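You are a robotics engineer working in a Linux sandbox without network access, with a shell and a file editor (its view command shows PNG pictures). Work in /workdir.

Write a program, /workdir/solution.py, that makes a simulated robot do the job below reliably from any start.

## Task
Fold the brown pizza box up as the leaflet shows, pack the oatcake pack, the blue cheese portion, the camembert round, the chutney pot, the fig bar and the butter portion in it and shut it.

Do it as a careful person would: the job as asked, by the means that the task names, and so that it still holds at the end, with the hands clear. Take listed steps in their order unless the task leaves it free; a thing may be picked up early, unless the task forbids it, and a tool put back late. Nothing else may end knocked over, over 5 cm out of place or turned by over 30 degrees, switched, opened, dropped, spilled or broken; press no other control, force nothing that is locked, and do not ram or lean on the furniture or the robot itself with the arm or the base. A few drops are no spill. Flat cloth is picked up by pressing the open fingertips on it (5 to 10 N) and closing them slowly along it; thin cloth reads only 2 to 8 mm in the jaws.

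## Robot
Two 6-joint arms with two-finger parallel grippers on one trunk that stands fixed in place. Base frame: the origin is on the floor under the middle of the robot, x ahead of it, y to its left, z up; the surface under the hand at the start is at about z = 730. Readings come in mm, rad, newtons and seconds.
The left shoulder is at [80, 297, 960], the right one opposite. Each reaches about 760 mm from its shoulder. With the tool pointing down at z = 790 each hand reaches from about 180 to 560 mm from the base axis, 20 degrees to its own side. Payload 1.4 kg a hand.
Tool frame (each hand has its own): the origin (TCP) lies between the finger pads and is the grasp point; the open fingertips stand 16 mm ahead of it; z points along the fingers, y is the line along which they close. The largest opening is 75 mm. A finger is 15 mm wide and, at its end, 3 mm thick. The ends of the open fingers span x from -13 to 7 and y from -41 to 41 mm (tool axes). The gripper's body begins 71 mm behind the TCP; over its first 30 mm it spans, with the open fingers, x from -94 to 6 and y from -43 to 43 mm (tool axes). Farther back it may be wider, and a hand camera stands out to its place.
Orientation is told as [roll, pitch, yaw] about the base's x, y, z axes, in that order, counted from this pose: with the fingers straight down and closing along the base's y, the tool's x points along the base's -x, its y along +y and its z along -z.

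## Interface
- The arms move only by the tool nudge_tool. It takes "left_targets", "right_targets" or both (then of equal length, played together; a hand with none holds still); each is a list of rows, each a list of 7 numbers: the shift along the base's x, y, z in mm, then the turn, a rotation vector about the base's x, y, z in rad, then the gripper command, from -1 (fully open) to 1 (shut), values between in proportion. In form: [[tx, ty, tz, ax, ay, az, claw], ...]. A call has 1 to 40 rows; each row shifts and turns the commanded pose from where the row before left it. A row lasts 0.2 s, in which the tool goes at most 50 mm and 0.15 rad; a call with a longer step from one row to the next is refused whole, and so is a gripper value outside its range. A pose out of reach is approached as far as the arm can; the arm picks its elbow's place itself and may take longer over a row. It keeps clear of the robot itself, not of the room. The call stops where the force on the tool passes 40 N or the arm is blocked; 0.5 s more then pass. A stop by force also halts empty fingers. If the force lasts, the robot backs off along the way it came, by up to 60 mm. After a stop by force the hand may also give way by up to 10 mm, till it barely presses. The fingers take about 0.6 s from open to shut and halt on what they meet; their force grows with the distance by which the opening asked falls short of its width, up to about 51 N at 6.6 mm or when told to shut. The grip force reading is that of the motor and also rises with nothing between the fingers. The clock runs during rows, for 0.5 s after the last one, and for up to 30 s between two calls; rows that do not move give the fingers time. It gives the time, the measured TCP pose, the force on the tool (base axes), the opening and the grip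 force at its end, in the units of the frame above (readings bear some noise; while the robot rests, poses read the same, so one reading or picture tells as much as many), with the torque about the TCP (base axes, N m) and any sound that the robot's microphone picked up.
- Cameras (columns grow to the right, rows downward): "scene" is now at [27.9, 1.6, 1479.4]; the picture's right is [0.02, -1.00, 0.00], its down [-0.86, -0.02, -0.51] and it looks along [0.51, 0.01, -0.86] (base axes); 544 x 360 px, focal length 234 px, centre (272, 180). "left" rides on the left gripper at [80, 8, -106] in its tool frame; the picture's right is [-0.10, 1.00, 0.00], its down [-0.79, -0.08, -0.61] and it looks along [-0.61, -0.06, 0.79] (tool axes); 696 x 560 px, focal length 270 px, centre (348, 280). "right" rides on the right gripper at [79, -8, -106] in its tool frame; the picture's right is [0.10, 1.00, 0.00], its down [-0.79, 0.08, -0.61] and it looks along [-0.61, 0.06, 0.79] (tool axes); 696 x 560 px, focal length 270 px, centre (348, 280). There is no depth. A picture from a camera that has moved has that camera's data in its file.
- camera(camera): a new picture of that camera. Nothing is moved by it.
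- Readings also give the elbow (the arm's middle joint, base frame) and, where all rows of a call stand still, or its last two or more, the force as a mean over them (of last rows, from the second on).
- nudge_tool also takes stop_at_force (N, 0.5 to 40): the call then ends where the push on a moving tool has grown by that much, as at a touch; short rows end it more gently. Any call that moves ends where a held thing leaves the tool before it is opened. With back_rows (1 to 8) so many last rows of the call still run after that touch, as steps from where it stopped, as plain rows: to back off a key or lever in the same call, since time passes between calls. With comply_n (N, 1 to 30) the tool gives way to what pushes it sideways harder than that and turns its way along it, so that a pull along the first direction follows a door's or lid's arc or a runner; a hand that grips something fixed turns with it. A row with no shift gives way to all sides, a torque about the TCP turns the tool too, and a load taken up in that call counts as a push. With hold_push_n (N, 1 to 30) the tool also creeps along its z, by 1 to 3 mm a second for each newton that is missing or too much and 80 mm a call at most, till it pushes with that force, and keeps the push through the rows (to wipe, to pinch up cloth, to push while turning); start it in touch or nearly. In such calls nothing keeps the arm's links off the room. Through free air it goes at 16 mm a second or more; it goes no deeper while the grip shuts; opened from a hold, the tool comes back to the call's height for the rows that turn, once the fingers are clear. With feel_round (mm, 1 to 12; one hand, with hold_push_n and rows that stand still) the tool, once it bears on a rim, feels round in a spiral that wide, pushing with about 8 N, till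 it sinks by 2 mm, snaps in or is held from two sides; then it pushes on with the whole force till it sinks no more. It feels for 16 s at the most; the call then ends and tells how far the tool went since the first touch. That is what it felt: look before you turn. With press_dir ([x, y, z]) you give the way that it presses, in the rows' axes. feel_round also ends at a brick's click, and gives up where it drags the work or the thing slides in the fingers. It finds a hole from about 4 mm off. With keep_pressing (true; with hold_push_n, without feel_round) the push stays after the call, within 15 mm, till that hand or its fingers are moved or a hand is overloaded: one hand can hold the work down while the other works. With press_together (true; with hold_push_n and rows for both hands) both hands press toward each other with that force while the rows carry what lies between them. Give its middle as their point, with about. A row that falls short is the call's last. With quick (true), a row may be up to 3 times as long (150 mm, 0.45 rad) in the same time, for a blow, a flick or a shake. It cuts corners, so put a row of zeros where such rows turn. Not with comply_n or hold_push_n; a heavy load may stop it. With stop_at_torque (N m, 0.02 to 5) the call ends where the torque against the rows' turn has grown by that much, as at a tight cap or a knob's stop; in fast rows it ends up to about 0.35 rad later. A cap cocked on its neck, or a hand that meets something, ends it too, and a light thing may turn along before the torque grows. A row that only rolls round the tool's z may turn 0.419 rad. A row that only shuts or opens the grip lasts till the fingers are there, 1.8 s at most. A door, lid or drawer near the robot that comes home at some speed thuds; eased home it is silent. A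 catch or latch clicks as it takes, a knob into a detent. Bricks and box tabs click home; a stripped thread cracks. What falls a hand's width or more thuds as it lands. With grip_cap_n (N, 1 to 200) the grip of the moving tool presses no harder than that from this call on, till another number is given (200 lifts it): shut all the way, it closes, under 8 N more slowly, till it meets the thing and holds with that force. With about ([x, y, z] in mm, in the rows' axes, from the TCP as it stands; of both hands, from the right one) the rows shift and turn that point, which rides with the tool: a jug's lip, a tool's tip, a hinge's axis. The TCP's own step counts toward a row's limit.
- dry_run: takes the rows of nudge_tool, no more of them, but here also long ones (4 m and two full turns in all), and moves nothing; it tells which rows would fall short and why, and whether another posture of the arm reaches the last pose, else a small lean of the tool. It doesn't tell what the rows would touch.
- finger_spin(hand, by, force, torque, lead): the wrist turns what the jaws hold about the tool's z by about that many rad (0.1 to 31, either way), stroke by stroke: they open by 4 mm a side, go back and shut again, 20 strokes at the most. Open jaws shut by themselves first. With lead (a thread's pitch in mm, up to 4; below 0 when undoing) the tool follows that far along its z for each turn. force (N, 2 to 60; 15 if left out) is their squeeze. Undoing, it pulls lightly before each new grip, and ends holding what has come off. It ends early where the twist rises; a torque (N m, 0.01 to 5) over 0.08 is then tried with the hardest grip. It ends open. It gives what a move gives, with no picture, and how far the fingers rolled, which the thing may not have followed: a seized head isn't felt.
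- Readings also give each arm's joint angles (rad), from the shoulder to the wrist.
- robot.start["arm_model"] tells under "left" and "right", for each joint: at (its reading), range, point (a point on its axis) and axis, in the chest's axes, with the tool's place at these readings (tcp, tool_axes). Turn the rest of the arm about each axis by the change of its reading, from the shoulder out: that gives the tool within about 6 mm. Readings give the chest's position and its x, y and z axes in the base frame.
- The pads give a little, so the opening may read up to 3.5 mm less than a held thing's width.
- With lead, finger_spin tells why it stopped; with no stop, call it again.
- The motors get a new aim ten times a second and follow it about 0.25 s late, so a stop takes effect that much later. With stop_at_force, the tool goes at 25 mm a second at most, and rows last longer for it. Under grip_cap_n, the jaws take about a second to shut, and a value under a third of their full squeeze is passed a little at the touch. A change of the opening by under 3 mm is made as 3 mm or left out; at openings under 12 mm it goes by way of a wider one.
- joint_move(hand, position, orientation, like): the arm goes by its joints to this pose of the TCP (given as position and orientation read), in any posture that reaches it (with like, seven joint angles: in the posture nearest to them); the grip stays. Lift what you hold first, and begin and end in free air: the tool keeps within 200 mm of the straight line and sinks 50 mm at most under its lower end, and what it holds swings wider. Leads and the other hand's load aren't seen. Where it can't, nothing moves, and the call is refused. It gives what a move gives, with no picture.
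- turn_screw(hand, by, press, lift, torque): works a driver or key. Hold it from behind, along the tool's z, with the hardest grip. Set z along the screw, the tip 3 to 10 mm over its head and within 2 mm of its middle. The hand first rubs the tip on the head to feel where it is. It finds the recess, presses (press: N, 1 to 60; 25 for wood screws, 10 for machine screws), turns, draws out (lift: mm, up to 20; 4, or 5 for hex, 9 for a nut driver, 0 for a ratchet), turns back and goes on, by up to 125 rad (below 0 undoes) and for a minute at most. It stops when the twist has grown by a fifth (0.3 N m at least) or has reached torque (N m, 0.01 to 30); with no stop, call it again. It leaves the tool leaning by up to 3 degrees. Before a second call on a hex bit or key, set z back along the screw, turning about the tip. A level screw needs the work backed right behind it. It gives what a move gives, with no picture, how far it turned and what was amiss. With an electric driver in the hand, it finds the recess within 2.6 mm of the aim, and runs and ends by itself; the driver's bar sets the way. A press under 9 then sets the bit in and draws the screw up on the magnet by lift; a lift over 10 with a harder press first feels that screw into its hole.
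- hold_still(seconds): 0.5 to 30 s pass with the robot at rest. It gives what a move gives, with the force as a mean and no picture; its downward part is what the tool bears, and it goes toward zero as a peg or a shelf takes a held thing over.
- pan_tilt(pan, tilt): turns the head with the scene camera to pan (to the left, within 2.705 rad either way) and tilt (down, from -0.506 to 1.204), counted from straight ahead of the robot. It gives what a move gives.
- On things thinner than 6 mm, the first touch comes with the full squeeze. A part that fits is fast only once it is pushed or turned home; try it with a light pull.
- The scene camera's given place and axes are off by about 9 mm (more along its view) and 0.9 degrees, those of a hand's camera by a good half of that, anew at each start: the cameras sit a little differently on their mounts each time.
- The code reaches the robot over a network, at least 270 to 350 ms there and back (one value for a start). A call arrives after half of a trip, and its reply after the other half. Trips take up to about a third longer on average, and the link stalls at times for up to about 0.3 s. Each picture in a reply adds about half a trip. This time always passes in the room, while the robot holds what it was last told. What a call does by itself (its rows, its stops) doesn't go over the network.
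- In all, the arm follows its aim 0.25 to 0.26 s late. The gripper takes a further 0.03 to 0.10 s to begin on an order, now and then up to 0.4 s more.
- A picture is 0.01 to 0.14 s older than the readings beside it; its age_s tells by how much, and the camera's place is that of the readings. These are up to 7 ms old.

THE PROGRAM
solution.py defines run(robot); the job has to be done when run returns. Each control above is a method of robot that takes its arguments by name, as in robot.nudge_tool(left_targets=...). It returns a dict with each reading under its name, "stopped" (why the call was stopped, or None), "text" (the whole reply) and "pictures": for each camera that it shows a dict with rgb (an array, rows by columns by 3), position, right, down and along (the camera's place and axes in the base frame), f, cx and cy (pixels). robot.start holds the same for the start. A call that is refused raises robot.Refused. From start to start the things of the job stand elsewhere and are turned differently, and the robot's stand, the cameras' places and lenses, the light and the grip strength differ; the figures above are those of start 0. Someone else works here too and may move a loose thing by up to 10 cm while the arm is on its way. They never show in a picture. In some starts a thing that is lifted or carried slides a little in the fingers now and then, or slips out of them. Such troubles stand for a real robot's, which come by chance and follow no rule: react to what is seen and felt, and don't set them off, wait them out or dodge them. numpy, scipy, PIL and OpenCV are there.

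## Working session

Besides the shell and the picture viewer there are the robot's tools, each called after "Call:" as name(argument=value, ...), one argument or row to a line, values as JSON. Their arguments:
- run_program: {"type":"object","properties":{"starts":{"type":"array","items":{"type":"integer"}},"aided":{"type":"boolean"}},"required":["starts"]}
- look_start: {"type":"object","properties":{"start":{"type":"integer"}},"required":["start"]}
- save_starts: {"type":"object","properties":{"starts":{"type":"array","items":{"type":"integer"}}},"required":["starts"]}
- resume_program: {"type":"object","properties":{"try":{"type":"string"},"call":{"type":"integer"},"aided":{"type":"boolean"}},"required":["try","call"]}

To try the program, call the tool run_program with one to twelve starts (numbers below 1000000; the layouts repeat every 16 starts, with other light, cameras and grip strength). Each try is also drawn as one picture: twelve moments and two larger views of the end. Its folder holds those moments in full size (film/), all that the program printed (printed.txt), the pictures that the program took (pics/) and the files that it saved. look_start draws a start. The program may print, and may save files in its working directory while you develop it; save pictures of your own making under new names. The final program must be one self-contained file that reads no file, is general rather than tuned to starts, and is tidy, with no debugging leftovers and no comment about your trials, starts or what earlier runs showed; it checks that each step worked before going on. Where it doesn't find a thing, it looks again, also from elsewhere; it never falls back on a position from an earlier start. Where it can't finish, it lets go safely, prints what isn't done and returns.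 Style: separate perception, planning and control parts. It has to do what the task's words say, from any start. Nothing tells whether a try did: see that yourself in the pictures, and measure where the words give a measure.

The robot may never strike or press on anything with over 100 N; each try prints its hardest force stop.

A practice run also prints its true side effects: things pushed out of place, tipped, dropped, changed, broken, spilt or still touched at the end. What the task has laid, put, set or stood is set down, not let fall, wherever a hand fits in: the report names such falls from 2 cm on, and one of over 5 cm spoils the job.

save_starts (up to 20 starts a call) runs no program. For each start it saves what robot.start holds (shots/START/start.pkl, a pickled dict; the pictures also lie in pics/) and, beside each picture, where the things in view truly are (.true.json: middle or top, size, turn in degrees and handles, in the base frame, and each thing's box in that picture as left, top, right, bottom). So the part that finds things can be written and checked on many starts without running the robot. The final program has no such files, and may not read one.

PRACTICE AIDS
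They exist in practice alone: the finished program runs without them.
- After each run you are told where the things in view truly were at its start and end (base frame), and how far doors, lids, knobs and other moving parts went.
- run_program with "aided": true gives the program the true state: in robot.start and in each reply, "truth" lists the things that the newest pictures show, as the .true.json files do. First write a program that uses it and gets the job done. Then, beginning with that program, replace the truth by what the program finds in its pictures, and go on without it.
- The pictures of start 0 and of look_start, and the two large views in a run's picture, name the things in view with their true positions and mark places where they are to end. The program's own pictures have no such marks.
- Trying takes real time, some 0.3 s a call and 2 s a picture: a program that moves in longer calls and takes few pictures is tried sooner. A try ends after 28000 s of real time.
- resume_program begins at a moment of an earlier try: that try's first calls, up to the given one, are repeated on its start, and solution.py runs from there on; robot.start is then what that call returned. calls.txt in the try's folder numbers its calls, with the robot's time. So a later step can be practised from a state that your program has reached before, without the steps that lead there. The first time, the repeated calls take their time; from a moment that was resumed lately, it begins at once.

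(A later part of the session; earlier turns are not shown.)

```bash
cd /workdir; wc -l src/*.py; cat src/a_geom.py; cat src/d_ctl.py
```

```text
  219 src/a_geom.py
  395 src/b_see.py
   97 src/c_food.py
  278 src/d_ctl.py
  762 src/e_plan.py
  186 src/f_pack.py
 1937 total
"""Fold the pizza box, pack the six foods in it and shut it.

Parts: geometry (arms and box), perception (pictures to estimates), control (estimates to rows for
the arms) and planning (the leaflet's steps, each one checked before the next).
Units are mm, N and degrees, except for joint angles and rotation vectors (rad).
"""
import copy
import re
from contextlib import suppress
from types import SimpleNamespace

import cv2
import numpy as np
from scipy.ndimage import gaussian_filter1d, uniform_filter1d
from scipy.optimize import linear_sum_assignment
from scipy.spatial.transform import Rotation

# ====================================================================================== geometry

TABLE = 730.0
EX, EY, UP = np.eye(3)
DOWN_POSE = np.diag([-1.0, 1.0, -1.0])
JOINTS = [0, 1, 3, 4, 5, 6]
rad, deg, norm = np.radians, np.degrees, np.linalg.norm


def sin(angle):
    return np.sin(rad(angle))


def cos(angle):
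    return np.cos(rad(angle))


def unit(v):
    return np.asarray(v, float) / max(norm(v), 1e-9)


def cross(a, b):
    return np.stack([a[..., 1] * b[..., 2] - a[..., 2] * b[..., 1],
                     a[..., 2] * b[..., 0] - a[..., 0] * b[..., 2],
                     a[..., 0] * b[..., 1] - a[..., 1] * b[..., 0]], -1)


def spin(vector):
    """Rotation matrix of a rotation vector."""
    return cv2.Rodrigues(np.asarray(vector, float))[0]


def turn(axis, angle):
    return spin(unit(axis) * rad(angle))


def turn_between(start, end):
    return cv2.Rodrigues(end @ start.T)[0][:, 0]


def tool_axes(along, closing):
    """Tool orientation with the fingers pointing `along` and closing along `closing`."""
    z = unit(along)
    y = unit(closing - z * (closing @ z))
    return np.c_[cross(y, z), y, z]


def upright(yaw):
    """Fingers straight down; the hand's camera looks toward the heading `yaw`."""
    return turn(UP, yaw) @ DOWN_POSE


def tip_offset(finger, width):
    """A fingertip in the tool frame: finger is -1 or 1, or 0 for the middle between both."""
    return np.array([0, finger * width / 2, 16.0])


class Arm:
    """Kinematics of one arm, from the model that the robot gives."""

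    def __init__(self, start, name):
        model, chest = start['arm_model'][name], np.array(start['chest position'])
        self.home = np.array(model['at'])[JOINTS]
        self.low, self.high = np.array(model['range'])[JOINTS].T
        self.points = np.array(model['point'])[JOINTS] + chest
        self.axes = np.array([unit(a) for a in np.array(model['axis'])[JOINTS]])
        self.tcp = np.array(model['tcp']) + chest
        self.tool = Rotation.from_matrix(np.array(model['tool_axes']).T).as_matrix()
        self.middle = np.array([400, 280 * np.sign(self.points[0, 1]), 860.0])

    def moved(self, tilt, shift):
        """The same arm, tilted about the middle of its work space and shifted."""
        arm, R = copy.copy(self), spin(tilt)
        arm.points, arm.tcp = ((p - self.middle) @ R.T + self.middle + shift for p in (self.points, self.tcp))
        arm.axes, arm.tool = self.axes @ R.T, R @ self.tool
        return arm

    def chain(self, q):
        """TCP position and orientation, and a point and the axis of each joint."""
        R, shift, points, axes = np.eye(3), np.zeros(3), np.empty((6, 3)), np.empty((6, 3))
        for i, (point, axis) in enumerate(zip(self.points, self.axes)):
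            points[i], axes[i] = R @ point + shift, R @ axis
            R = R @ spin(axis * (q[i] - self.home[i]))
            shift = points[i] - R @ point
        return R @ self.tcp + shift, R @ self.tool, points, axes

    def pose(self, q):
        return self.chain(q)[:2]

    def follow(self, p, R, q, margin=0.0):
        """Joint angles near q for the pose, and how far they fall short of it."""
        scale = np.array([1, 1, 1, 150, 150, 150.0])
        before = np.inf
        for _ in range(30):
            at, facing, points, axes = self.chain(q)
            error = np.r_[p - at, turn_between(facing, R)] * scale
            if norm(error) < 0.02 or abs(norm(error) / before - 1) < 0.005:
                break
            before = norm(error)
            J = np.vstack([cross(axes, at - points).T, axes.T]) * scale[:, None]
            step = np.linalg.solve(J.T @ J + 25 * np.eye(6), J.T @ error)
            q = np.clip(q + step * min(1, 0.4 / abs(step).max()), self.low + margin, self.high - margin)
        return q, norm(error)

    def solve(self, p, R, margin=0.0):
        """Joint angles for the pose, or None."""
        bearing = np.arctan2(*(p + R @ [-44, 0, -130] - self.points[0])[1::-1])
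        heading = np.arctan2(-R[1, 0] - R[0, 1], R[1, 1] - R[0, 0])
        roll = (bearing - heading + np.pi) % (2 * np.pi) - np.pi
        side = np.sign(self.axes[0, 2])
        q, short = self.follow(p, R, np.array([side * bearing, 0.8, 1.4, 0.8, 1.57, side * np.clip(roll, -2, 2)]), margin)
        return q if short < 0.1 else None

    def gravity(self, q):
        """Joint torques from the arm's own weight, N m."""
        p, R, points, axes = self.chain(q)
        centres = np.array([(points[1] + points[2]) / 2, (points[2] + points[3]) / 2,
                            (points[3] + points[4]) / 2, points[5], p + R @ [-30, 0, -80]])
        weights = 9.81e-3 * np.array([1.4, 1.0, 0.45, 0.4, 0.75]) * (np.arange(2, 7) > np.arange(6)[:, None])
        levers = cross(centres - points[:, None], -UP) * axes[:, None]
        return (levers.sum(2) * weights).sum(1)

    def spheres(self, q, width):
        """The arm and gripper as spheres: rows of x, y, z, radius."""
        p, R, points, axes = self.chain(q)
        along = np.linspace(0, 1, 7)[:, None]
        wrist = points[5] + axes[5] * ((points[4] - points[5]) @ axes[5])
        motor = unit(points[4] - wrist)
        links = np.r_[points[1] + (points[2] - points[1]) * along, points[2] + (points[3] - points[2]) * along,
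                      [wrist, wrist + 45 * motor, (wrist + points[3]) / 2 + 40 * motor]]
        hand = [(-44, 0, -125, 34), (-44, 0, -90, 34), (92, 0, -118, 24), (45, 0, -130, 14), (0, 0, -135, 14)]
        for s in (-1, 1):
            hand += [(-70, 35 * s, -87, 25), (-15, 35 * s, -87, 25)]
            hand += [(x, s * (width / 2 + y), z, r) for x, y, z, r in
                     ((0, 0, 8, 9), (-8, 2, -12, 16), (-20, 5, -40, 26), (-60, 12, -60, 20), (-15, 12, -60, 20))]
        hand = np.array(hand)
        return np.r_[np.c_[links, [45] * 14 + [38] * 3], np.c_[p + hand[:, :3] @ R.T, hand[:, 3]]]


# The blank, flat, in the box frame: origin under the middle of the base, Y toward the front wall,
# X away from the robot. A panel's outline begins and ends on its crease.
CARD = 3.0


def mirrored(half):
    return half + [(-x, y) for x, y in half[::-1]]


def blank_panels():
    panels = {
        'base': (None, mirrored([(94, -99.2), (94, 99)])),
        'front': ('base', mirrored([(95.3, 99), (95.3, 148)])),
        'rim': ('front', mirrored([(91.5, 148), (91.5, 154.8)])),
        'inner': ('rim', mirrored([(91.3, 154.8), (88.5, 201.5), (69, 201.5), (69, 204.3), (35, 204.3), (35, 201.5)])),
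        'back': ('base', mirrored([(94.5, -99.2), (94.5, -148.2)])),
        'lid': ('back', mirrored([(89.6, -148.2), (89.6, -336.5)])),
        'flap': ('lid', mirrored([(85, -336.5), (72.5, -378)]))}
    halves = {
        'side': ('base', [(94, -95.9), (143.2, -95.9), (143.2, 95.4), (94, 95.4)]),
        'front ear': ('side', [(97.5, 95.4), (97.5, 155.3), (131.5, 155.3), (141.5, 134.5), (141.5, 95.4)]),
        'back ear': ('side', [(97.5, -95.9), (97.5, -153.5), (131, -153.5), (141.5, -133), (141.5, -95.9)]),
        'wing': ('lid', [(89.6, -154.5), (99, -157), (110.5, -167), (122, -182), (131, -199), (131, -315), (89.6, -330)])}
    for where, sign in (('near ', -1), ('far ', 1)):
        for name, (parent, outline) in halves.items():
            panels[where + name] = (where + parent if parent == 'side' else parent, [(sign * x, y) for x, y in outline])
    return panels


class Panel:
    def __init__(self, name, parent, outline):
        self.name, self.parent = name, parent
        self.outline = np.c_[outline, np.full(len(outline), CARD / 2)]
        self.hinge = (self.outline[0] + self.outline[-1]) / 2
        self.out = cross(unit(self.outline[0] - self.outline[-1]), UP)
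        self.out *= np.sign(self.out @ (self.outline.mean(0) - self.hinge))
        self.axis = cross(self.out, UP)
        self.length = ((self.outline - self.hinge) @ self.out).max()


PANELS = {name: Panel(name, *data) for name, data in blank_panels().items()}
NAMES = list(PANELS)


def rides_on(name, other):
    return name is not None and (name == other or rides_on(PANELS[name].parent, other))


def riders(panels):
    return [name for name in NAMES if any(rides_on(name, other) for other in panels)]


RIDES = np.array([[rides_on(a, b) for b in NAMES] for a in NAMES])


def panel_poses(place, angles):
    """Rotation and shift of each panel, for the box's place (x, y, yaw) and its crease angles."""
    turns, shifts = [turn(UP, place[2])], [np.array([place[0], place[1], TABLE])]
    for panel, angle in zip(list(PANELS.values())[1:], angles[1:]):
        parent = NAMES.index(panel.parent)
        turns.append(turns[parent] @ turn(panel.axis, angle))
        shifts.append(shifts[parent] + (turns[parent] - turns[-1]) @ panel.hinge)
    return np.array(turns), np.array(shifts)


# ======================================================================================= control

FRICTION = np.array([0.0048, 0.017, 0.012, 0.013, 0.012, 0.010])    # dead band of each joint, rad
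STIFFNESS = np.array([80, 80, 80, 10, 10, 10.0])                     # N m / rad
FLEX = rad([0.2, 0.03, 0.11, 0.4, 0.32, 0.3])                        # bend that the readings miss, rad / N m
HOVER, SHUT, NONE = 72.0, 75.0, np.zeros(3)


class Interrupted(Exception):
    """A move was stopped, refused or is out of reach."""


def clearance(spheres, others):
    return (norm(spheres[:, None, :3] - others[:, :3], axis=2) - spheres[:, None, 3] - others[:, 3]).min(initial=np.inf)


class Hand:
    """Turns aims for a fingertip (pose, width, push) into rows that allow for the arm's errors, sag and friction."""

    def __init__(self, name, start):
        self.name = name
        self.arm = self.nominal = Arm(start, name)
        self.offsets, self.gains = np.zeros((2, 6))
        self.aim = SimpleNamespace(width=75.0, squeeze=0.0, finger=0, load=0.0)
        self.restart(start)
        self.adrift = False

    def true_joints(self, joints):
        return joints + self.offsets + self.gains * (joints - self.arm.home)

    def nominal_joints(self, q):
        return (q - self.offsets + self.gains * self.arm.home) / (1 + self.gains)

    def calibrate(self, arm, offsets, gains):
        joints = self.nominal_joints(self.aim.q)
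        self.arm, self.offsets, self.gains = arm, offsets, gains
        self.aim.q = self.true_joints(joints)
        self.sent = copy.copy(self.aim)

    def read(self, reply):
        self.read_pose = (np.array(reply[self.name + '_position']),
                          Rotation.from_euler('xyz', reply[self.name + '_orientation']).as_matrix() @ DOWN_POSE)
        self.read_joints = self.nominal.follow(*self.read_pose, np.array(reply[self.name + '_joint angles'])[JOINTS], -0.1)[0]
        self.bent_joints = self.read_joints + FLEX * (self.arm.gravity(self.read_joints) - self.aim.torque)
        self.width, self.grip = reply[self.name + '_gripper_width'], reply[self.name + '_gripper_force']

    def restart(self, reply):
        """Aim at where the arm is, as the robot does after a stop."""
        aim = self.aim
        aim.torque, aim.lead, aim.force, aim.moment = np.zeros(6), np.zeros(6), NONE, NONE
        self.read(reply)
        aim.q, aim.plain, aim.pose = self.q, self.read_joints, self.read_pose
        self.rows, self.sent, self.adrift = [], copy.copy(aim), True

    def cancel(self):
        self.rows, self.aim = [], copy.copy(self.sent)

    @property
    def q(self):
        return self.true_joints(self.bent_joints)

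    def tip(self, finger=0):
        """Where the fingertip is, and the tool's orientation."""
        p, R = self.arm.pose(self.q)
        return p + R @ tip_offset(finger, self.width), R

    def aimed_tip(self, finger=0):
        p, R = self.arm.pose(self.aim.q)
        return p + R @ tip_offset(finger, self.aim.width), R

    def spheres(self):
        return self.arm.spheres(self.aim.q, self.aim.width)

    def holds(self, least, most):
        return least <= self.width <= most

    def joints_for(self, point, R, finger=0, width=0.0):
        """Joint angles that put the fingertip there, clear of their limits and of the trunk, or None."""
        q = self.arm.solve(point - R @ tip_offset(finger, width), R)
        if q is None:
            return None
        joints, (x, _, z, radius) = self.nominal_joints(q), self.arm.spheres(q, width)[12:].T
        free = np.minimum(joints - self.arm.low, self.arm.high - joints).min() > 0.03
        trunk = np.hypot(np.maximum(x - 135, 0), np.maximum(abs(z - 845) - 45, 0)) - radius
        return q if free and trunk.min() > 15 else None

    def reaches(self, point, R, finger=0, width=0.0):
        return self.joints_for(point, R, finger, width) is not None

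    def bearing(self, point):
        return deg(np.arctan2(*(point - self.arm.points[0])[1::-1]))

    def leaned(self, point, R):
        """The orientation nearest to R, leaning to or from the shoulder, in which the point is reached."""
        axis = cross(point - self.arm.points[0], UP)
        for lean in sorted(range(-45, 70, 3), key=abs):
            if self.reaches(point, turn(axis, lean) @ R):
                return turn(axis, lean) @ R
        raise Interrupted('out of reach')

    def claw(self):
        return float(np.clip(1 - 2 * (self.aim.width - self.aim.squeeze) / 75, -1, 1))

    def add_row(self, q, lead=1.0):
        aim = self.aim
        p, R, points, axes = self.arm.chain(q)
        aim.torque = cross(axes, p + R @ tip_offset(aim.load, aim.width) - points) @ aim.force / 1000 + axes @ aim.moment
        plain = self.nominal_joints(q) - FLEX * self.arm.gravity(q) + aim.torque * (FLEX + 1 / STIFFNESS)
        aim.lead = np.clip(aim.lead + 4 * (plain - aim.plain), -FRICTION * lead, FRICTION * lead)
        pose = self.nominal.pose(np.clip(plain + aim.lead, self.arm.low + 0.01, self.arm.high - 0.01))
        step = np.r_[pose[0] - aim.pose[0], turn_between(aim.pose[1], pose[1])]
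        count = int(max(norm(step[:3]) / 49, norm(step[3:]) / 0.148)) + 1
        self.rows += [[*map(float, step / count), self.claw()]] * count
        aim.q, aim.plain, aim.pose = q, plain, pose

    def rest(self, count):
        self.rows += [[0.0] * 6 + [self.claw()]] * count

    def go(self, point=None, R=None, width=None, squeeze=0.0, finger=None, force=NONE, moment=NONE, load=None,
           speed=120.0, swing=0.55):
        """Move the fingertip straight to a point, where it pushes with `force` and twists with `moment`.

        What is left out stays, but for the push. `load` shares the push between the fingers (-1 to 1)."""
        aim, old = self.aim, copy.copy(self.aim)
        aim.finger = aim.finger if finger is None else finger
        start, facing = self.aimed_tip(aim.finger)
        point, rotation = start if point is None else point, NONE if R is None else turn_between(facing, R)
        width, aim.squeeze = (aim.width, aim.squeeze) if width is None else (width, squeeze)
        ends = {'width': width, 'force': force, 'moment': moment, 'load': aim.finger if load is None else load}
        count = int(max(max(norm(point - start), abs(width - old.width)) / speed / 0.2, norm(rotation) / swing / 0.2,
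                        norm(force - old.force) / 4)) + 1
        for share in np.arange(1, count + 1) / count:
            for key, end in ends.items():
                setattr(aim, key, getattr(old, key) + (end - getattr(old, key)) * share)
            R = spin(rotation * share) @ facing
            q, short = self.arm.follow(start + (point - start) * share - R @ tip_offset(aim.finger, aim.width), R, aim.q)
            if short > 15:
                raise Interrupted('out of reach')
            self.add_row(q)

    def route(self, target, height):
        """Joint angles on the way to `target`: up to the height if need be, across, and down."""
        (start, _), end = self.aimed_tip(), self.arm.pose(target)
        end = end[0] + end[1] @ tip_offset(0, 0)
        corners = [start, np.r_[start[:2], max(start[2], TABLE + height)], np.r_[end[:2], max(end[2], TABLE + height)], end]
        postures, path = [self.aim.q, self.aim.q, target, target], []
        for a, b, qa, qb in zip(corners, corners[1:], postures, postures[1:]):
            swing = max(norm(turn_between(self.arm.pose(qa)[1], self.arm.pose(qb)[1])), 0.8 * abs(qb - qa).max())
            count = int(np.ceil(max(norm(b - a) / 45, swing / 0.14) - 0.05))
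            for share in np.arange(1, count + 1) / max(count, 1):
                q = qa + (qb - qa) * share
                R = self.arm.pose(q)[1]
                path.append(self.arm.follow(a + (b - a) * share - R @ tip_offset(0, 0), R, q, 0.04)[0])
        return path + [target]

    def travel(self, point, R, width, finger, obstacles):
        """Go through free air, as low as the obstacles (spheres) allow."""
        target = self.joints_for(point, R, finger, 0 if width is None else width)
        if target is None:
            raise Interrupted('out of reach')
        aim, ends, routes = self.aim, [self.aim.q, target], []
        wanted = min([12] + [clearance(self.arm.spheres(q, aim.width), obstacles) - 2 for q in ends])
        for height in (HOVER, 130, 200, 270, 330):
            path = self.route(target, height)
            routes.append((min(wanted, *(clearance(self.arm.spheres(q, aim.width), obstacles) for q in path)), -height, path))
            if routes[-1][0] == wanted:
                break
        aim.force, aim.moment, aim.finger = NONE, NONE, finger
        for q in max(routes, key=lambda r: r[:2])[2]:
            if width is not None and self.aimed_tip()[0][2] > TABLE + HOVER - 15:
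                aim.width, aim.squeeze = width, 0.0
            self.add_row(q)
        if width is not None:
            aim.width, aim.squeeze = width, 0.0
        self.rest(2)


class Body:
    """Both hands, and the calls to the robot."""

    def __init__(self, robot):
        self.robot = robot
        self.hands = self.left, self.right = Hand('left', robot.start), Hand('right', robot.start)
        self.reply, self.heard = robot.start, ''

    def other(self, hand):
        return self.left if hand is self.right else self.right

    def take(self, reply):
        self.reply = reply
        self.heard += str(reply.get('heard', ''))
        for hand in self.hands:
            hand.read(reply)

    def fell_short(self, hand):
        """How far the last call fell short of the hand's rows, in mm."""
        notes = ' '.join(str(note) for key, note in self.reply.items() if key.startswith(hand.name + ' hand out of reach'))
        hand.adrift |= bool(notes)
        return max([max(float(mm), 150 * float(angle)) for mm, angle in re.findall(r'([\d.]+) mm and ([\d.]+) rad', notes)], default=0)

    def play(self, cap=None, slack=9):
        """Send the rows that the hands have gathered; `cap` limits their grip from here on."""
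        moving = [hand for hand in self.hands if hand.rows]
        count = max([len(hand.rows) for hand in moving], default=0)
        for hand in moving:
            hand.rest(count - len(hand.rows))
        for first in range(0, count, 40):
            call = {hand.name + '_targets': hand.rows[first:first + 40] for hand in moving}
            try:
                self.take(self.robot.nudge_tool(**call, **({} if cap is None else {'grip_cap_n': cap})))
            except self.robot.Refused as refusal:
                raise Interrupted(str(refusal))
            lost = self.hands if self.reply['stopped'] else [hand for hand in moving if self.fell_short(hand) > slack]
            if lost:
                for hand in {*lost, *moving}:
                    hand.restart(self.reply)
                raise Interrupted(self.reply['stopped'] or 'fell short')
        for hand in moving:
            hand.rows, hand.sent = [], copy.copy(hand.aim)

    def wait(self, seconds):
        self.play()
        self.take(self.robot.hold_still(seconds=seconds))

    def settle(self, hand, cap=None):
        """Play the rows, then take out what the joints' friction has left of the way."""
        self.play(cap)
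        for _ in range(2):
            if norm((hand.tip()[0] - hand.aimed_tip()[0])[:2]) < 2.5:
                break
            hand.aim.lead = hand.aim.lead + hand.aim.q - hand.q
            hand.add_row(hand.aim.q, lead=1.8)
            hand.rest(1)
            self.play()

    def regain(self, hand):
        """In free air: make the robot's commanded pose known again after a stop."""
        position, R = hand.aim.pose
        angles = Rotation.from_matrix(R @ DOWN_POSE).as_euler('xyz')
        try:
            self.take(self.robot.joint_move(hand=hand.name, position=position.tolist(), orientation=angles.tolist(),
                                            like=list(self.reply[hand.name + '_joint angles'])))
            hand.adrift = False
        except self.robot.Refused:
            hand.adrift = True

    def withdraw(self, hand):
        """Let go, draw the fingers out along themselves and rise."""
        for step in range(4):
            point, R = hand.tip()
            if step and point[2] > TABLE + HOVER - 12:
                break
            try:
                if step == 0:
                    hand.go(point, R, hand.width, finger=0)
                    hand.go(width=min(hand.width + 25, 75))
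                    hand.rest(2)
                    point = point - 30 * R[:, 2]
                    hand.go(point, hand.leaned(point, R), speed=70)
                hand.go(width=75)
                hand.rest(1)
                point = point + UP * max(TABLE + HOVER + 5 - point[2], 10)
                hand.go(point, hand.leaned(point, R))
                hand.rest(1)
                self.play(cap=200)
            except Interrupted:
                hand.cancel()
        if hand.adrift:
            self.regain(hand)

    def shoot(self, hand, picture=None):
        self.play()
        other = self.other(hand)
        picture = picture or self.robot.camera(camera=hand.name)['pictures'][hand.name]
        return Shot(picture, hand.name, hand.nominal, hand.read_joints, hand.bent_joints, hand.width,
                    other.arm.spheres(other.q, other.width))
```

```bash
cd /workdir; sed -n 1,420p src/e_plan.py
```

```text
# ====================================================================================== planning

class Frame:
    """The box's axes at a place (x, y, yaw)."""

    def __init__(self, place):
        self.place, self.R = np.array(place, float), turn(UP, place[2])
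        self.origin, self.X, self.Y = np.array([place[0], place[1], TABLE]), self.R[:, 0], self.R[:, 1]

    def at(self, x, y, z):
        return self.origin + self.R @ (x, y, z)

    def local(self, points):
        return (points - self.origin) @ self.R

    def front_tool(self, roll, lean):
        """Jaws across the front wall; the fingers point to the front by `roll`, away from the robot by `lean`."""
        along = (self.Y * sin(roll) - UP * cos(roll)) * cos(lean) + self.X * sin(lean)
        return tool_axes(along, self.Y * cos(roll) + UP * sin(roll))

    def on_lid(self, back, lid, x, along, height):
        """A point of the lid for these angles of back wall and lid, `height` off its inner face."""
        wall, top, normal = (np.array([0, -cos(a), sin(a)]) for a in (back, back + lid, back + lid + 90))
        return self.at(*(np.array([x, -99.2, CARD / 2]) + 49 * wall + along * top + height * normal))


class Crease:
    """The spot where a crease of the lying blank is worked, and the finger that stands inside it."""

    SPOTS = {'near side': (-94, 0, -1), 'far side': (94, 0, 1), 'inner': (-16, 151.5, -1), 'flap': (-25, -336.5, 1),
             'near wing': (-89.6, -257, -1), 'far wing': (89.6, -257, 1)}

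    def __init__(self, name, place):
        frame, (x, y, self.finger) = Frame(place), self.SPOTS[name]
        self.name, self.length = name, PANELS[name].length
        self.point, self.out = frame.at(x, y, CARD), frame.R @ PANELS[name].out
        self.axis = cross(self.out, UP)

    def tool(self, roll, lean=0):
        """Jaws across the crease, rolled the way that the panel folds."""
        return tool_axes(self.out * sin(roll) - UP * cos(roll), -self.finger * self.out) @ turn(EY, -lean)

    def astride(self, roll, height, aside=0):
        """Tool pose with the fingertips `height` up a panel that stands at 90 + roll degrees."""
        R = self.tool(roll)
        return self.point - UP * CARD / 2 - height * R[:, 2] - aside * self.finger * R[:, 1], R

    def place_for(self, x, yaw):
        """The box's place that has this spot at x, and at its present y."""
        return np.r_[(x, self.point[1]) - (turn(UP, yaw) @ [*self.SPOTS[self.name][:2], 0])[:2], yaw]


class Site:
    """Places for the box that suit the arms' reach and keep clear of the table's edge, the tray and the back."""

    def __init__(self, edge, back, tray):
        self.edge = edge
        self.near_crease = max(edge - 4, 314)
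        far_x, near_x = np.clip(back - 150, edge + 55, 405), max(edge + 100, 400)
        self.walls = np.array([far_x, min(-220, tray - 232), 0])
        self.front = np.array([near_x, min(-130, tray - 232), 0])
        lid_y = min(-90, tray - 135)
        self.rolled = np.array([near_x, max(self.front[1], min(lid_y, -130)), 0])
        self.near_wing = np.array([(max(edge + 8, 312) if edge > 265 else 326) + 89.6, lid_y, 0])
        self.far_wing = np.array([far_x, lid_y, 0])
        self.packing = np.array([max(edge + 95, 405), lid_y, 0])


def first(options, test):
    for option in options:
        if test(option):
            return option
    raise Interrupted('out of reach')


class Bench:
    """What all steps share: looking, going about, moving the box and trying again."""

    PARK = {'left': (np.array([300, 370, 930.0]), upright(0)), 'right': (np.array([270, -560, 930.0]), upright(-30))}

    def __init__(self, robot):
        self.body = Body(robot)
        self.left, self.right = self.body.hands
        self.belief = Belief({hand.name: hand.nominal for hand in self.body.hands})
        self.foods, self.site, self.doubts, self.located, self.carried = foods(), None, {}, False, None
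        for hand in self.body.hands:
            if hand.name in robot.start['pictures']:
                self.belief.check_mount(self.body.shoot(hand, robot.start['pictures'][hand.name]))
        self.calibrate()

    @property
    def frame(self):
        return Frame(self.belief.place)

    def calibrate(self):
        for hand in self.body.hands:
            hand.calibrate(*self.belief.true_arm(hand.name))

    def persist(self, step, tries):
        """Repeat a step till it reports that it is done; after a mishap, free the hands first."""
        mishap = False
        for _ in range(tries):
            try:
                if mishap:
                    self.free_hands()
                mishap = False
                if step():
                    return True
            except Interrupted:
                mishap = True
        return False

    def free_hands(self):
        for hand in self.body.hands:
            hand.cancel()
        for hand in self.body.hands:
            if hand.aim.squeeze or hand.tip()[0][2] < TABLE + 150:
                self.body.withdraw(hand)
        self.belief.loosen(10, 3)
        self.park(self.left)

    def travel(self, hand, point, R, width=None, finger=0):
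        if hand.adrift and not hand.rows and hand.tip()[0][2] > TABLE + HOVER - 20:
            self.body.regain(hand)
        turns, shifts = panel_poses(self.belief.place, self.belief.angles)
        box = np.einsum('nij,nj->ni', turns[EDGE_PANEL], EDGE_POINT) + shifts[EDGE_PANEL]
        box = box[(box[:, 2] > TABLE + 30) & self.located]
        hand.travel(point, R, width, finger, np.r_[np.c_[box, np.full(len(box), 2)], self.body.other(hand).spheres()])

    def hover(self, hand, point, heading):
        for veer in (0, -25, 25, -50, 50, -75):
            with suppress(Interrupted):
                return self.travel(hand, point, hand.leaned(point, upright(heading + veer)), 60)
        raise Interrupted('out of reach')

    def park(self, hand):
        if norm(hand.aimed_tip()[0] - self.PARK[hand.name][0]) > 30:
            self.travel(hand, *self.PARK[hand.name])
            self.body.play()

    def stand_clear(self):
        self.free_hands()
        self.park(self.right)
        return True

    def expect(self, name, angle, low=None, high=None):
        """Note what a crease should be at now; with a range, it is sought there at the next inspection."""
        self.belief.set_angle(name, angle, 3)
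        self.doubts.pop(name, None)
        if low is not None:
            self.doubts[name] = (low, high)

    def look(self, hand, measure=()):
        """Update the belief from where the hand is, and seek the named creases. Gives the shot, or None."""
        shot = self.body.shoot(hand)
        self.belief.check_mount(shot)
        unknown = {name: self.doubts[name] for name in measure if name in self.doubts}
        if not self.belief.track(shot, unknown, [name for name in self.doubts if name not in unknown]):
            return None
        self.doubts = {name: span for name, span in self.doubts.items() if name not in unknown}
        self.calibrate()
        return shot

    def inspect(self, hand, spot, heading, measure=()):
        """Look at the box with the fingertips at a spot of its frame; search for it if it isn't there."""
        for _ in range(2):
            point = self.frame.at(*spot)
            self.hover(hand, np.maximum(point, (250, -999, 0)), self.belief.place[2] + heading)
            shot = self.look(hand, measure)
            if shot:
                return shot
            self.search()
        raise Interrupted('box not recognised')

    def confirm(self, hand):
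        """Look from where the hand is, before it acts."""
        if not self.look(hand):
            self.free_hands()
            self.search()
            raise Interrupted('box not where expected')

    def search(self):
        """Find the box from high up, wherever it lies on the table."""
        self.park(self.left)
        for x, y, heading in ((380, -270, 0), (370, -170, 10), (340, -380, 15)):
            self.hover(self.right, np.array([x, y, 985.0]), heading)
            shot = self.body.shoot(self.right)
            if self.belief.find(shot, np.arange(280, 640, 8.0), np.arange(-420, 40, 8.0), np.arange(-45, 40, 3.0), self.doubts):
                self.located = True
                self.calibrate()
                return shot
        raise Interrupted('box not found')

    def seek_foods(self, shot, wanted, spots, least=0.5):
        """Update the places of those foods that show near the spots; gives the others."""
        camera, missing = self.belief.camera(shot)[0], []
        for food in wanted:
            place, quality = food.seek(shot, camera, spots)
            if quality > least:
                food.place = place
            else:
                missing.append(food)
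        return missing

    def food_shot(self, hand):
        shot = self.body.shoot(hand)
        shot.mask_robot(*self.belief.camera(shot)[:2])
        return shot

    def scout(self, wanted):
        """Look for foods over the tray's side of the table, from one place after another."""
        for x, y, heading in ((370, 130, -20), (420, 210, -10), (330, 20, -20), (300, 200, 10), (420, 60, -60)):
            if wanted:
                self.hover(self.left, np.array([x, y, 930.0]), heading)
                wanted = self.seek_foods(self.food_shot(self.left), wanted, spots_around((460, 130), 250))
        return wanted

    def survey(self):
        """Find box, foods and table edge; the views from all sides also calibrate the arms."""
        shots = [self.search(), self.inspect(self.right, (-20, -150, 115), 70)]
        self.hover(self.left, np.array([370, 130, 945.0]), -20)
        shots += [self.inspect(self.right, (-30, -90, 95), -30), self.look(self.left) or self.food_shot(self.left)]
        missing = self.scout(self.seek_foods(shots[-1], self.foods, spots_around((460, 130), 250)))
        places = np.array([food.place[:2] for food in self.foods if food not in missing], 'f4')
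        if len(places) < 4:
            return False
        centre, size, angle = cv2.minAreaRect(places)
        tray = cv2.boxPoints((centre, np.add(size, 100), angle))[:, 1].min()
        turns, shifts = panel_poses(self.belief.place, self.belief.angles)
        blank = EDGE_POINT @ turns[0].T + shifts[0]
        edge = table_edge([(shot, self.belief.camera(shot)[0]) for shot in shots])
        self.site = Site(edge, blank[:, 0].max(), max(tray, blank[:, 1].max()))
        self.park(self.left)
        return True

    def drag(self, shift):
        """Slide the flat blank under a fingertip."""
        hand, start = self.right, self.frame.at(-35, -55, CARD)
        end = start + 1.1 * shift
        facing = upright(hand.bearing(start))
        R, last = hand.leaned(start + 3 * UP, hand.leaned(start + HOVER * UP, facing)), hand.leaned(end, facing)
        self.travel(hand, start + HOVER * UP, R, 12)
        hand.go(start + 6 * UP, speed=90)
        hand.go(start, force=-9 * UP)
        hand.go(start + 4 * unit(shift), force=3.5 * unit(shift) - 9 * UP)
        hand.go(end, last, force=3.5 * unit(shift) - 9 * UP, speed=50)
        hand.rest(1)
        hand.go()
        hand.go(end + HOVER * UP, hand.leaned(end + HOVER * UP, last))
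        self.body.play()
        self.belief.place[:2] += shift[:2]
        self.belief.loosen(6 + 0.15 * norm(shift), 3)

    def grip_side(self, name, y, roll, lean=0):
        """Take a standing side wall by its faces."""
        hand, crease = self.right, Crease(name, self.belief.place)
        point = crease.point + y * self.frame.Y + 20 * UP
        lean = first(range(lean, -20, -3), lambda a: all(hand.reaches(point + z * UP, crease.tool(roll, a), 0, 50) for z in (0, 52)))
        self.travel(hand, point + 52 * UP + 3 * crease.out, crease.tool(roll, lean), 50)
        hand.go(point + 3 * crease.out, speed=80)
        hand.go(point, width=3, squeeze=SHUT)
        hand.rest(4)
        self.body.play(cap=200)
        if not hand.holds(1, 10):
            raise Interrupted('missed the side wall')
        self.expect(name, 89)

    def shift(self, hands, end, start=None):
        """Carry the held box over the table to another place."""
        start = self.frame if start is None else Frame(start)
        way = end - start.place
        count = int(norm(way * [1, 1, 5]) / 20) + 1
        for hand in hands:
            (point, R), force = hand.aimed_tip(hand.aim.finger), hand.aim.force
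            for share in np.arange(1, count + 1) / count:
                frame = Frame(start.place + way * share)
                hand.go(frame.at(*start.local(point)), frame.R @ start.R.T @ R, force=force, speed=200)
            hand.rest(1)
        self.belief.place[:] = end
        self.belief.loosen(4, 1 + 0.15 * abs(way[2]))

    def let_go(self, hand, width=40):
        hand.go()
        hand.go(width=width)
        hand.rest(1)
        point, R = hand.aimed_tip(hand.aim.finger)
        point = np.r_[point[:2], max(TABLE + HOVER + 4, point[2] + 20)]
        hand.go(point, hand.leaned(point, R))
        self.body.play(cap=200)

    def leeway(self, place, slack):
        """Twice the slack for a place to which the box has been carried already."""
        return np.multiply(slack, 2 if np.array_equal(place, self.carried) else 1)

    def astray(self, place, slack=(18, 30, 7)):
        return (abs(self.belief.place - place) > self.leeway(place, slack)).any()

    def carry(self, place):
        """Move the box by its near side wall."""
        self.grip_side('near side', 20, -1)
        self.shift([self.right], place)
        self.let_go(self.right)
        self.carried = place
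        self.expect('near side', 84)


class Folder:
    """Folds the blank as the leaflet shows."""

    PINCHES = [(17, 6, 0.3), (21, 6, 0.1), (14, 4, 0.3)]    # squeeze, inward pull and share of the push, try by try

    # The inner fingertip's marks for the front strip: y, z, roll, width, and push along y and z. The front wall is
    # raised by its own face. Then the outer finger backs it from below its top, while the inner one presses close
    # beside the narrow rim, so that the rim folds over the ears before the inner wall comes down.
    UNDER_STRIP = [(217, 40, -42, 0, 0, 0), (213, 7, -42, 0, 0, 0), (170, 8, -44, 0, -1.5, 0)]
    FRONT_UP = [(143, 22, -50, 0, -2.5, 3), (126, 36, -54, 0, -4, 2), (102, 40, -55, 0, -5, -1.5)]
    OVER_RIM = [(100, 58, -55, 24, -5, 1.5), (92, 68, -55, 42, -5, 0.5), (80, 72, -55, 50, -5.5, -1), (72, 66, -56, 52, -5, -2.5)]
    RIM_DOWN = [(89, 63, -60, 23, -4, -4), (86, 55, -52, 23, -5, -9), (84, 47, -44, 23, -5, -14), (81, 38, -30, 23, -4, -15),
                (78, 22, -4, 23, -2, -7)]

    def __init__(self, bench):
        self.bench, self.body, self.belief = bench, bench.body, bench.belief
        self.left, self.right = bench.left, bench.right
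        self.overfolds, self.passes = dict.fromkeys(NAMES, 0), dict.fromkeys(NAMES, -1)

    def measure(self, name):
        """The angle of a crease of the lying blank, seen from where its panel isn't edge on."""
        x, y, _ = Crease.SPOTS[name]
        outside = 20 if 'far' in name else 100 if 'near' not in name else 70 if self.belief.angle(name) < 60 else -60
        spot = np.array([x, y, HOVER + 6]) + outside * PANELS[name].out
        self.bench.inspect(self.right, spot, 0 if name in ('inner', 'flap') else 90, [name])
        return self.belief.angle(name)

    def land(self, crease, inset, roll, push, load, width):
        """Press the inner finger on the card beside a crease, the outer one beyond the panel's edge."""
        hand, point = self.right, crease.point - inset * crease.out
        self.bench.travel(hand, point + (HOVER - 5) * UP, crease.tool(roll), width, crease.finger)
        hand.go(point + 20 * UP, speed=80)
        hand.rest(1)
        self.body.settle(hand, cap=200)
        hand.go(point + 2 * UP, speed=35)
        hand.rest(1)
        hand.go(point, force=-push * UP, load=load * crease.finger)
        self.body.play()
        self.belief.loosen(9, 2.5)

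    def leave(self, crease, roll, width):
        hand = self.right
        point = hand.aimed_tip(crease.finger)[0]
        hand.go(point, crease.tool(roll), hand.width, 2, force=-6 * UP)
        hand.go(width=width, force=-6 * UP)
        hand.go(point + 5 * UP)
        hand.go(point + HOVER * UP, crease.tool(0))
        self.body.play(cap=200)

    def lift(self, crease, inset=18, top=24):
        """Pinch a flat panel's edge against the finger that pins the card, and roll it off the table."""
        hand, (cap, pull, load) = self.right, self.PINCHES[self.passes[crease.name] // 2 % len(self.PINCHES)]
        self.bench.expect(crease.name, 12, 0, 40)
        self.land(crease, inset, -4, 21, load - 0.1, min(crease.length + inset + 10, 75))
        hand.go(width=crease.length + inset - 2, squeeze=8, force=-21 * UP - pull * crease.out, load=load * crease.finger)
        hand.rest(2)
        self.body.play(cap=cap)
        hand.go(R=crease.tool(8), width=hand.width, squeeze=25, force=-21 * UP - pull * crease.out, swing=0.14)
        hand.go(R=crease.tool(top), force=-19 * UP - 2 * crease.out, swing=0.25)
        self.body.play()
        self.leave(crease, top - 12, 75)

    def roll_up(self, crease, angle, top=52, inset=8):
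        """Hold a lifted panel between its edge and its crease, and roll it further."""
        hand, out = self.right, crease.out
        top = first(range(top, 20, -2), lambda roll: hand.reaches(crease.point, crease.tool(roll + 1), crease.finger, 45))
        width = inset + crease.length * cos(angle + 3) + 1.5 * sin(angle)
        self.bench.expect(crease.name, 28, 0, 48)
        self.land(crease, inset, -3, 19, 0.6 if angle < 15 else 1, min(width + 18, 75))
        hand.go(crease.point - (inset - 3) * out, width=width, squeeze=10, force=-19 * UP - 2 * out)
        hand.rest(3)
        self.body.play(cap=11)
        hand.go(R=crease.tool(0.4 * top), width=hand.width, squeeze=25, force=-18 * UP - out, moment=0.25 * crease.axis, swing=0.3)
        self.body.play(cap=14)
        hand.go(R=crease.tool(top), width=hand.width, squeeze=25, force=-15 * UP, moment=0.4 * crease.axis, swing=0.25)
        self.body.play(cap=17)
        self.leave(crease, top - 22, 68)

    def bend_over(self, crease, angle, top, work, end):
        """Take a half-raised panel by its faces and, with the box at `work`, bend it so far over that it
        springs back to upright. The box is left at `end`."""
        hand, name, length = self.right, crease.name, crease.length
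        roll = first(np.arange(max(-14, angle - 92), 12, 2), lambda r: all(hand.reaches(*crease.astride(r, h, 20)) for h in (10, 70)))
        gap = 90 + roll - angle
        inner, outer = -8 if angle < 60 else -18, max(length * sin(gap), 0) + 18
        low = max(outer * np.tan(rad(-roll)) + 1, 4)
        height = np.clip(length * (1 - cos(gap)) + low - 3, 10, length - 20)
        if angle > 60:
            low = height = length - 26
        point, R = crease.astride(roll, low, (inner + outer) / 2)
        self.bench.travel(hand, point + 64 * UP, R, outer - inner)
        hand.go(point + 40 * UP, speed=70)
        hand.rest(1)
        self.body.settle(hand, cap=200)
        self.bench.expect(name, angle, 0, 100)
        self.belief.loosen(8, 2)
        hand.go(point, speed=45)
        hand.go(force=-2 * UP)
        hand.go(*crease.astride(roll, height), 3, SHUT, force=-5 * UP, moment=0.4 * crease.axis, speed=70)
        hand.rest(5)
        self.body.play()
        if not hand.holds(1.2, 12):
            return self.bench.let_go(hand, 70)
        for r in (max(roll, 4), 13, 22):
            hand.go(*crease.astride(r, height), force=-2 * UP, moment=0.4 * crease.axis)
        if work is not None:
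            self.bench.shift([hand], work)
            crease = Crease(name, work)
        top = first(range(top, 20, -1), lambda r: hand.reaches(*crease.astride(r + 1, height)))
        for r in np.linspace(22, top, 7)[1:]:
            hand.go(*crease.astride(r, height), force=-6 * UP, moment=0.7 * crease.axis)
        self.body.wait(10)
```

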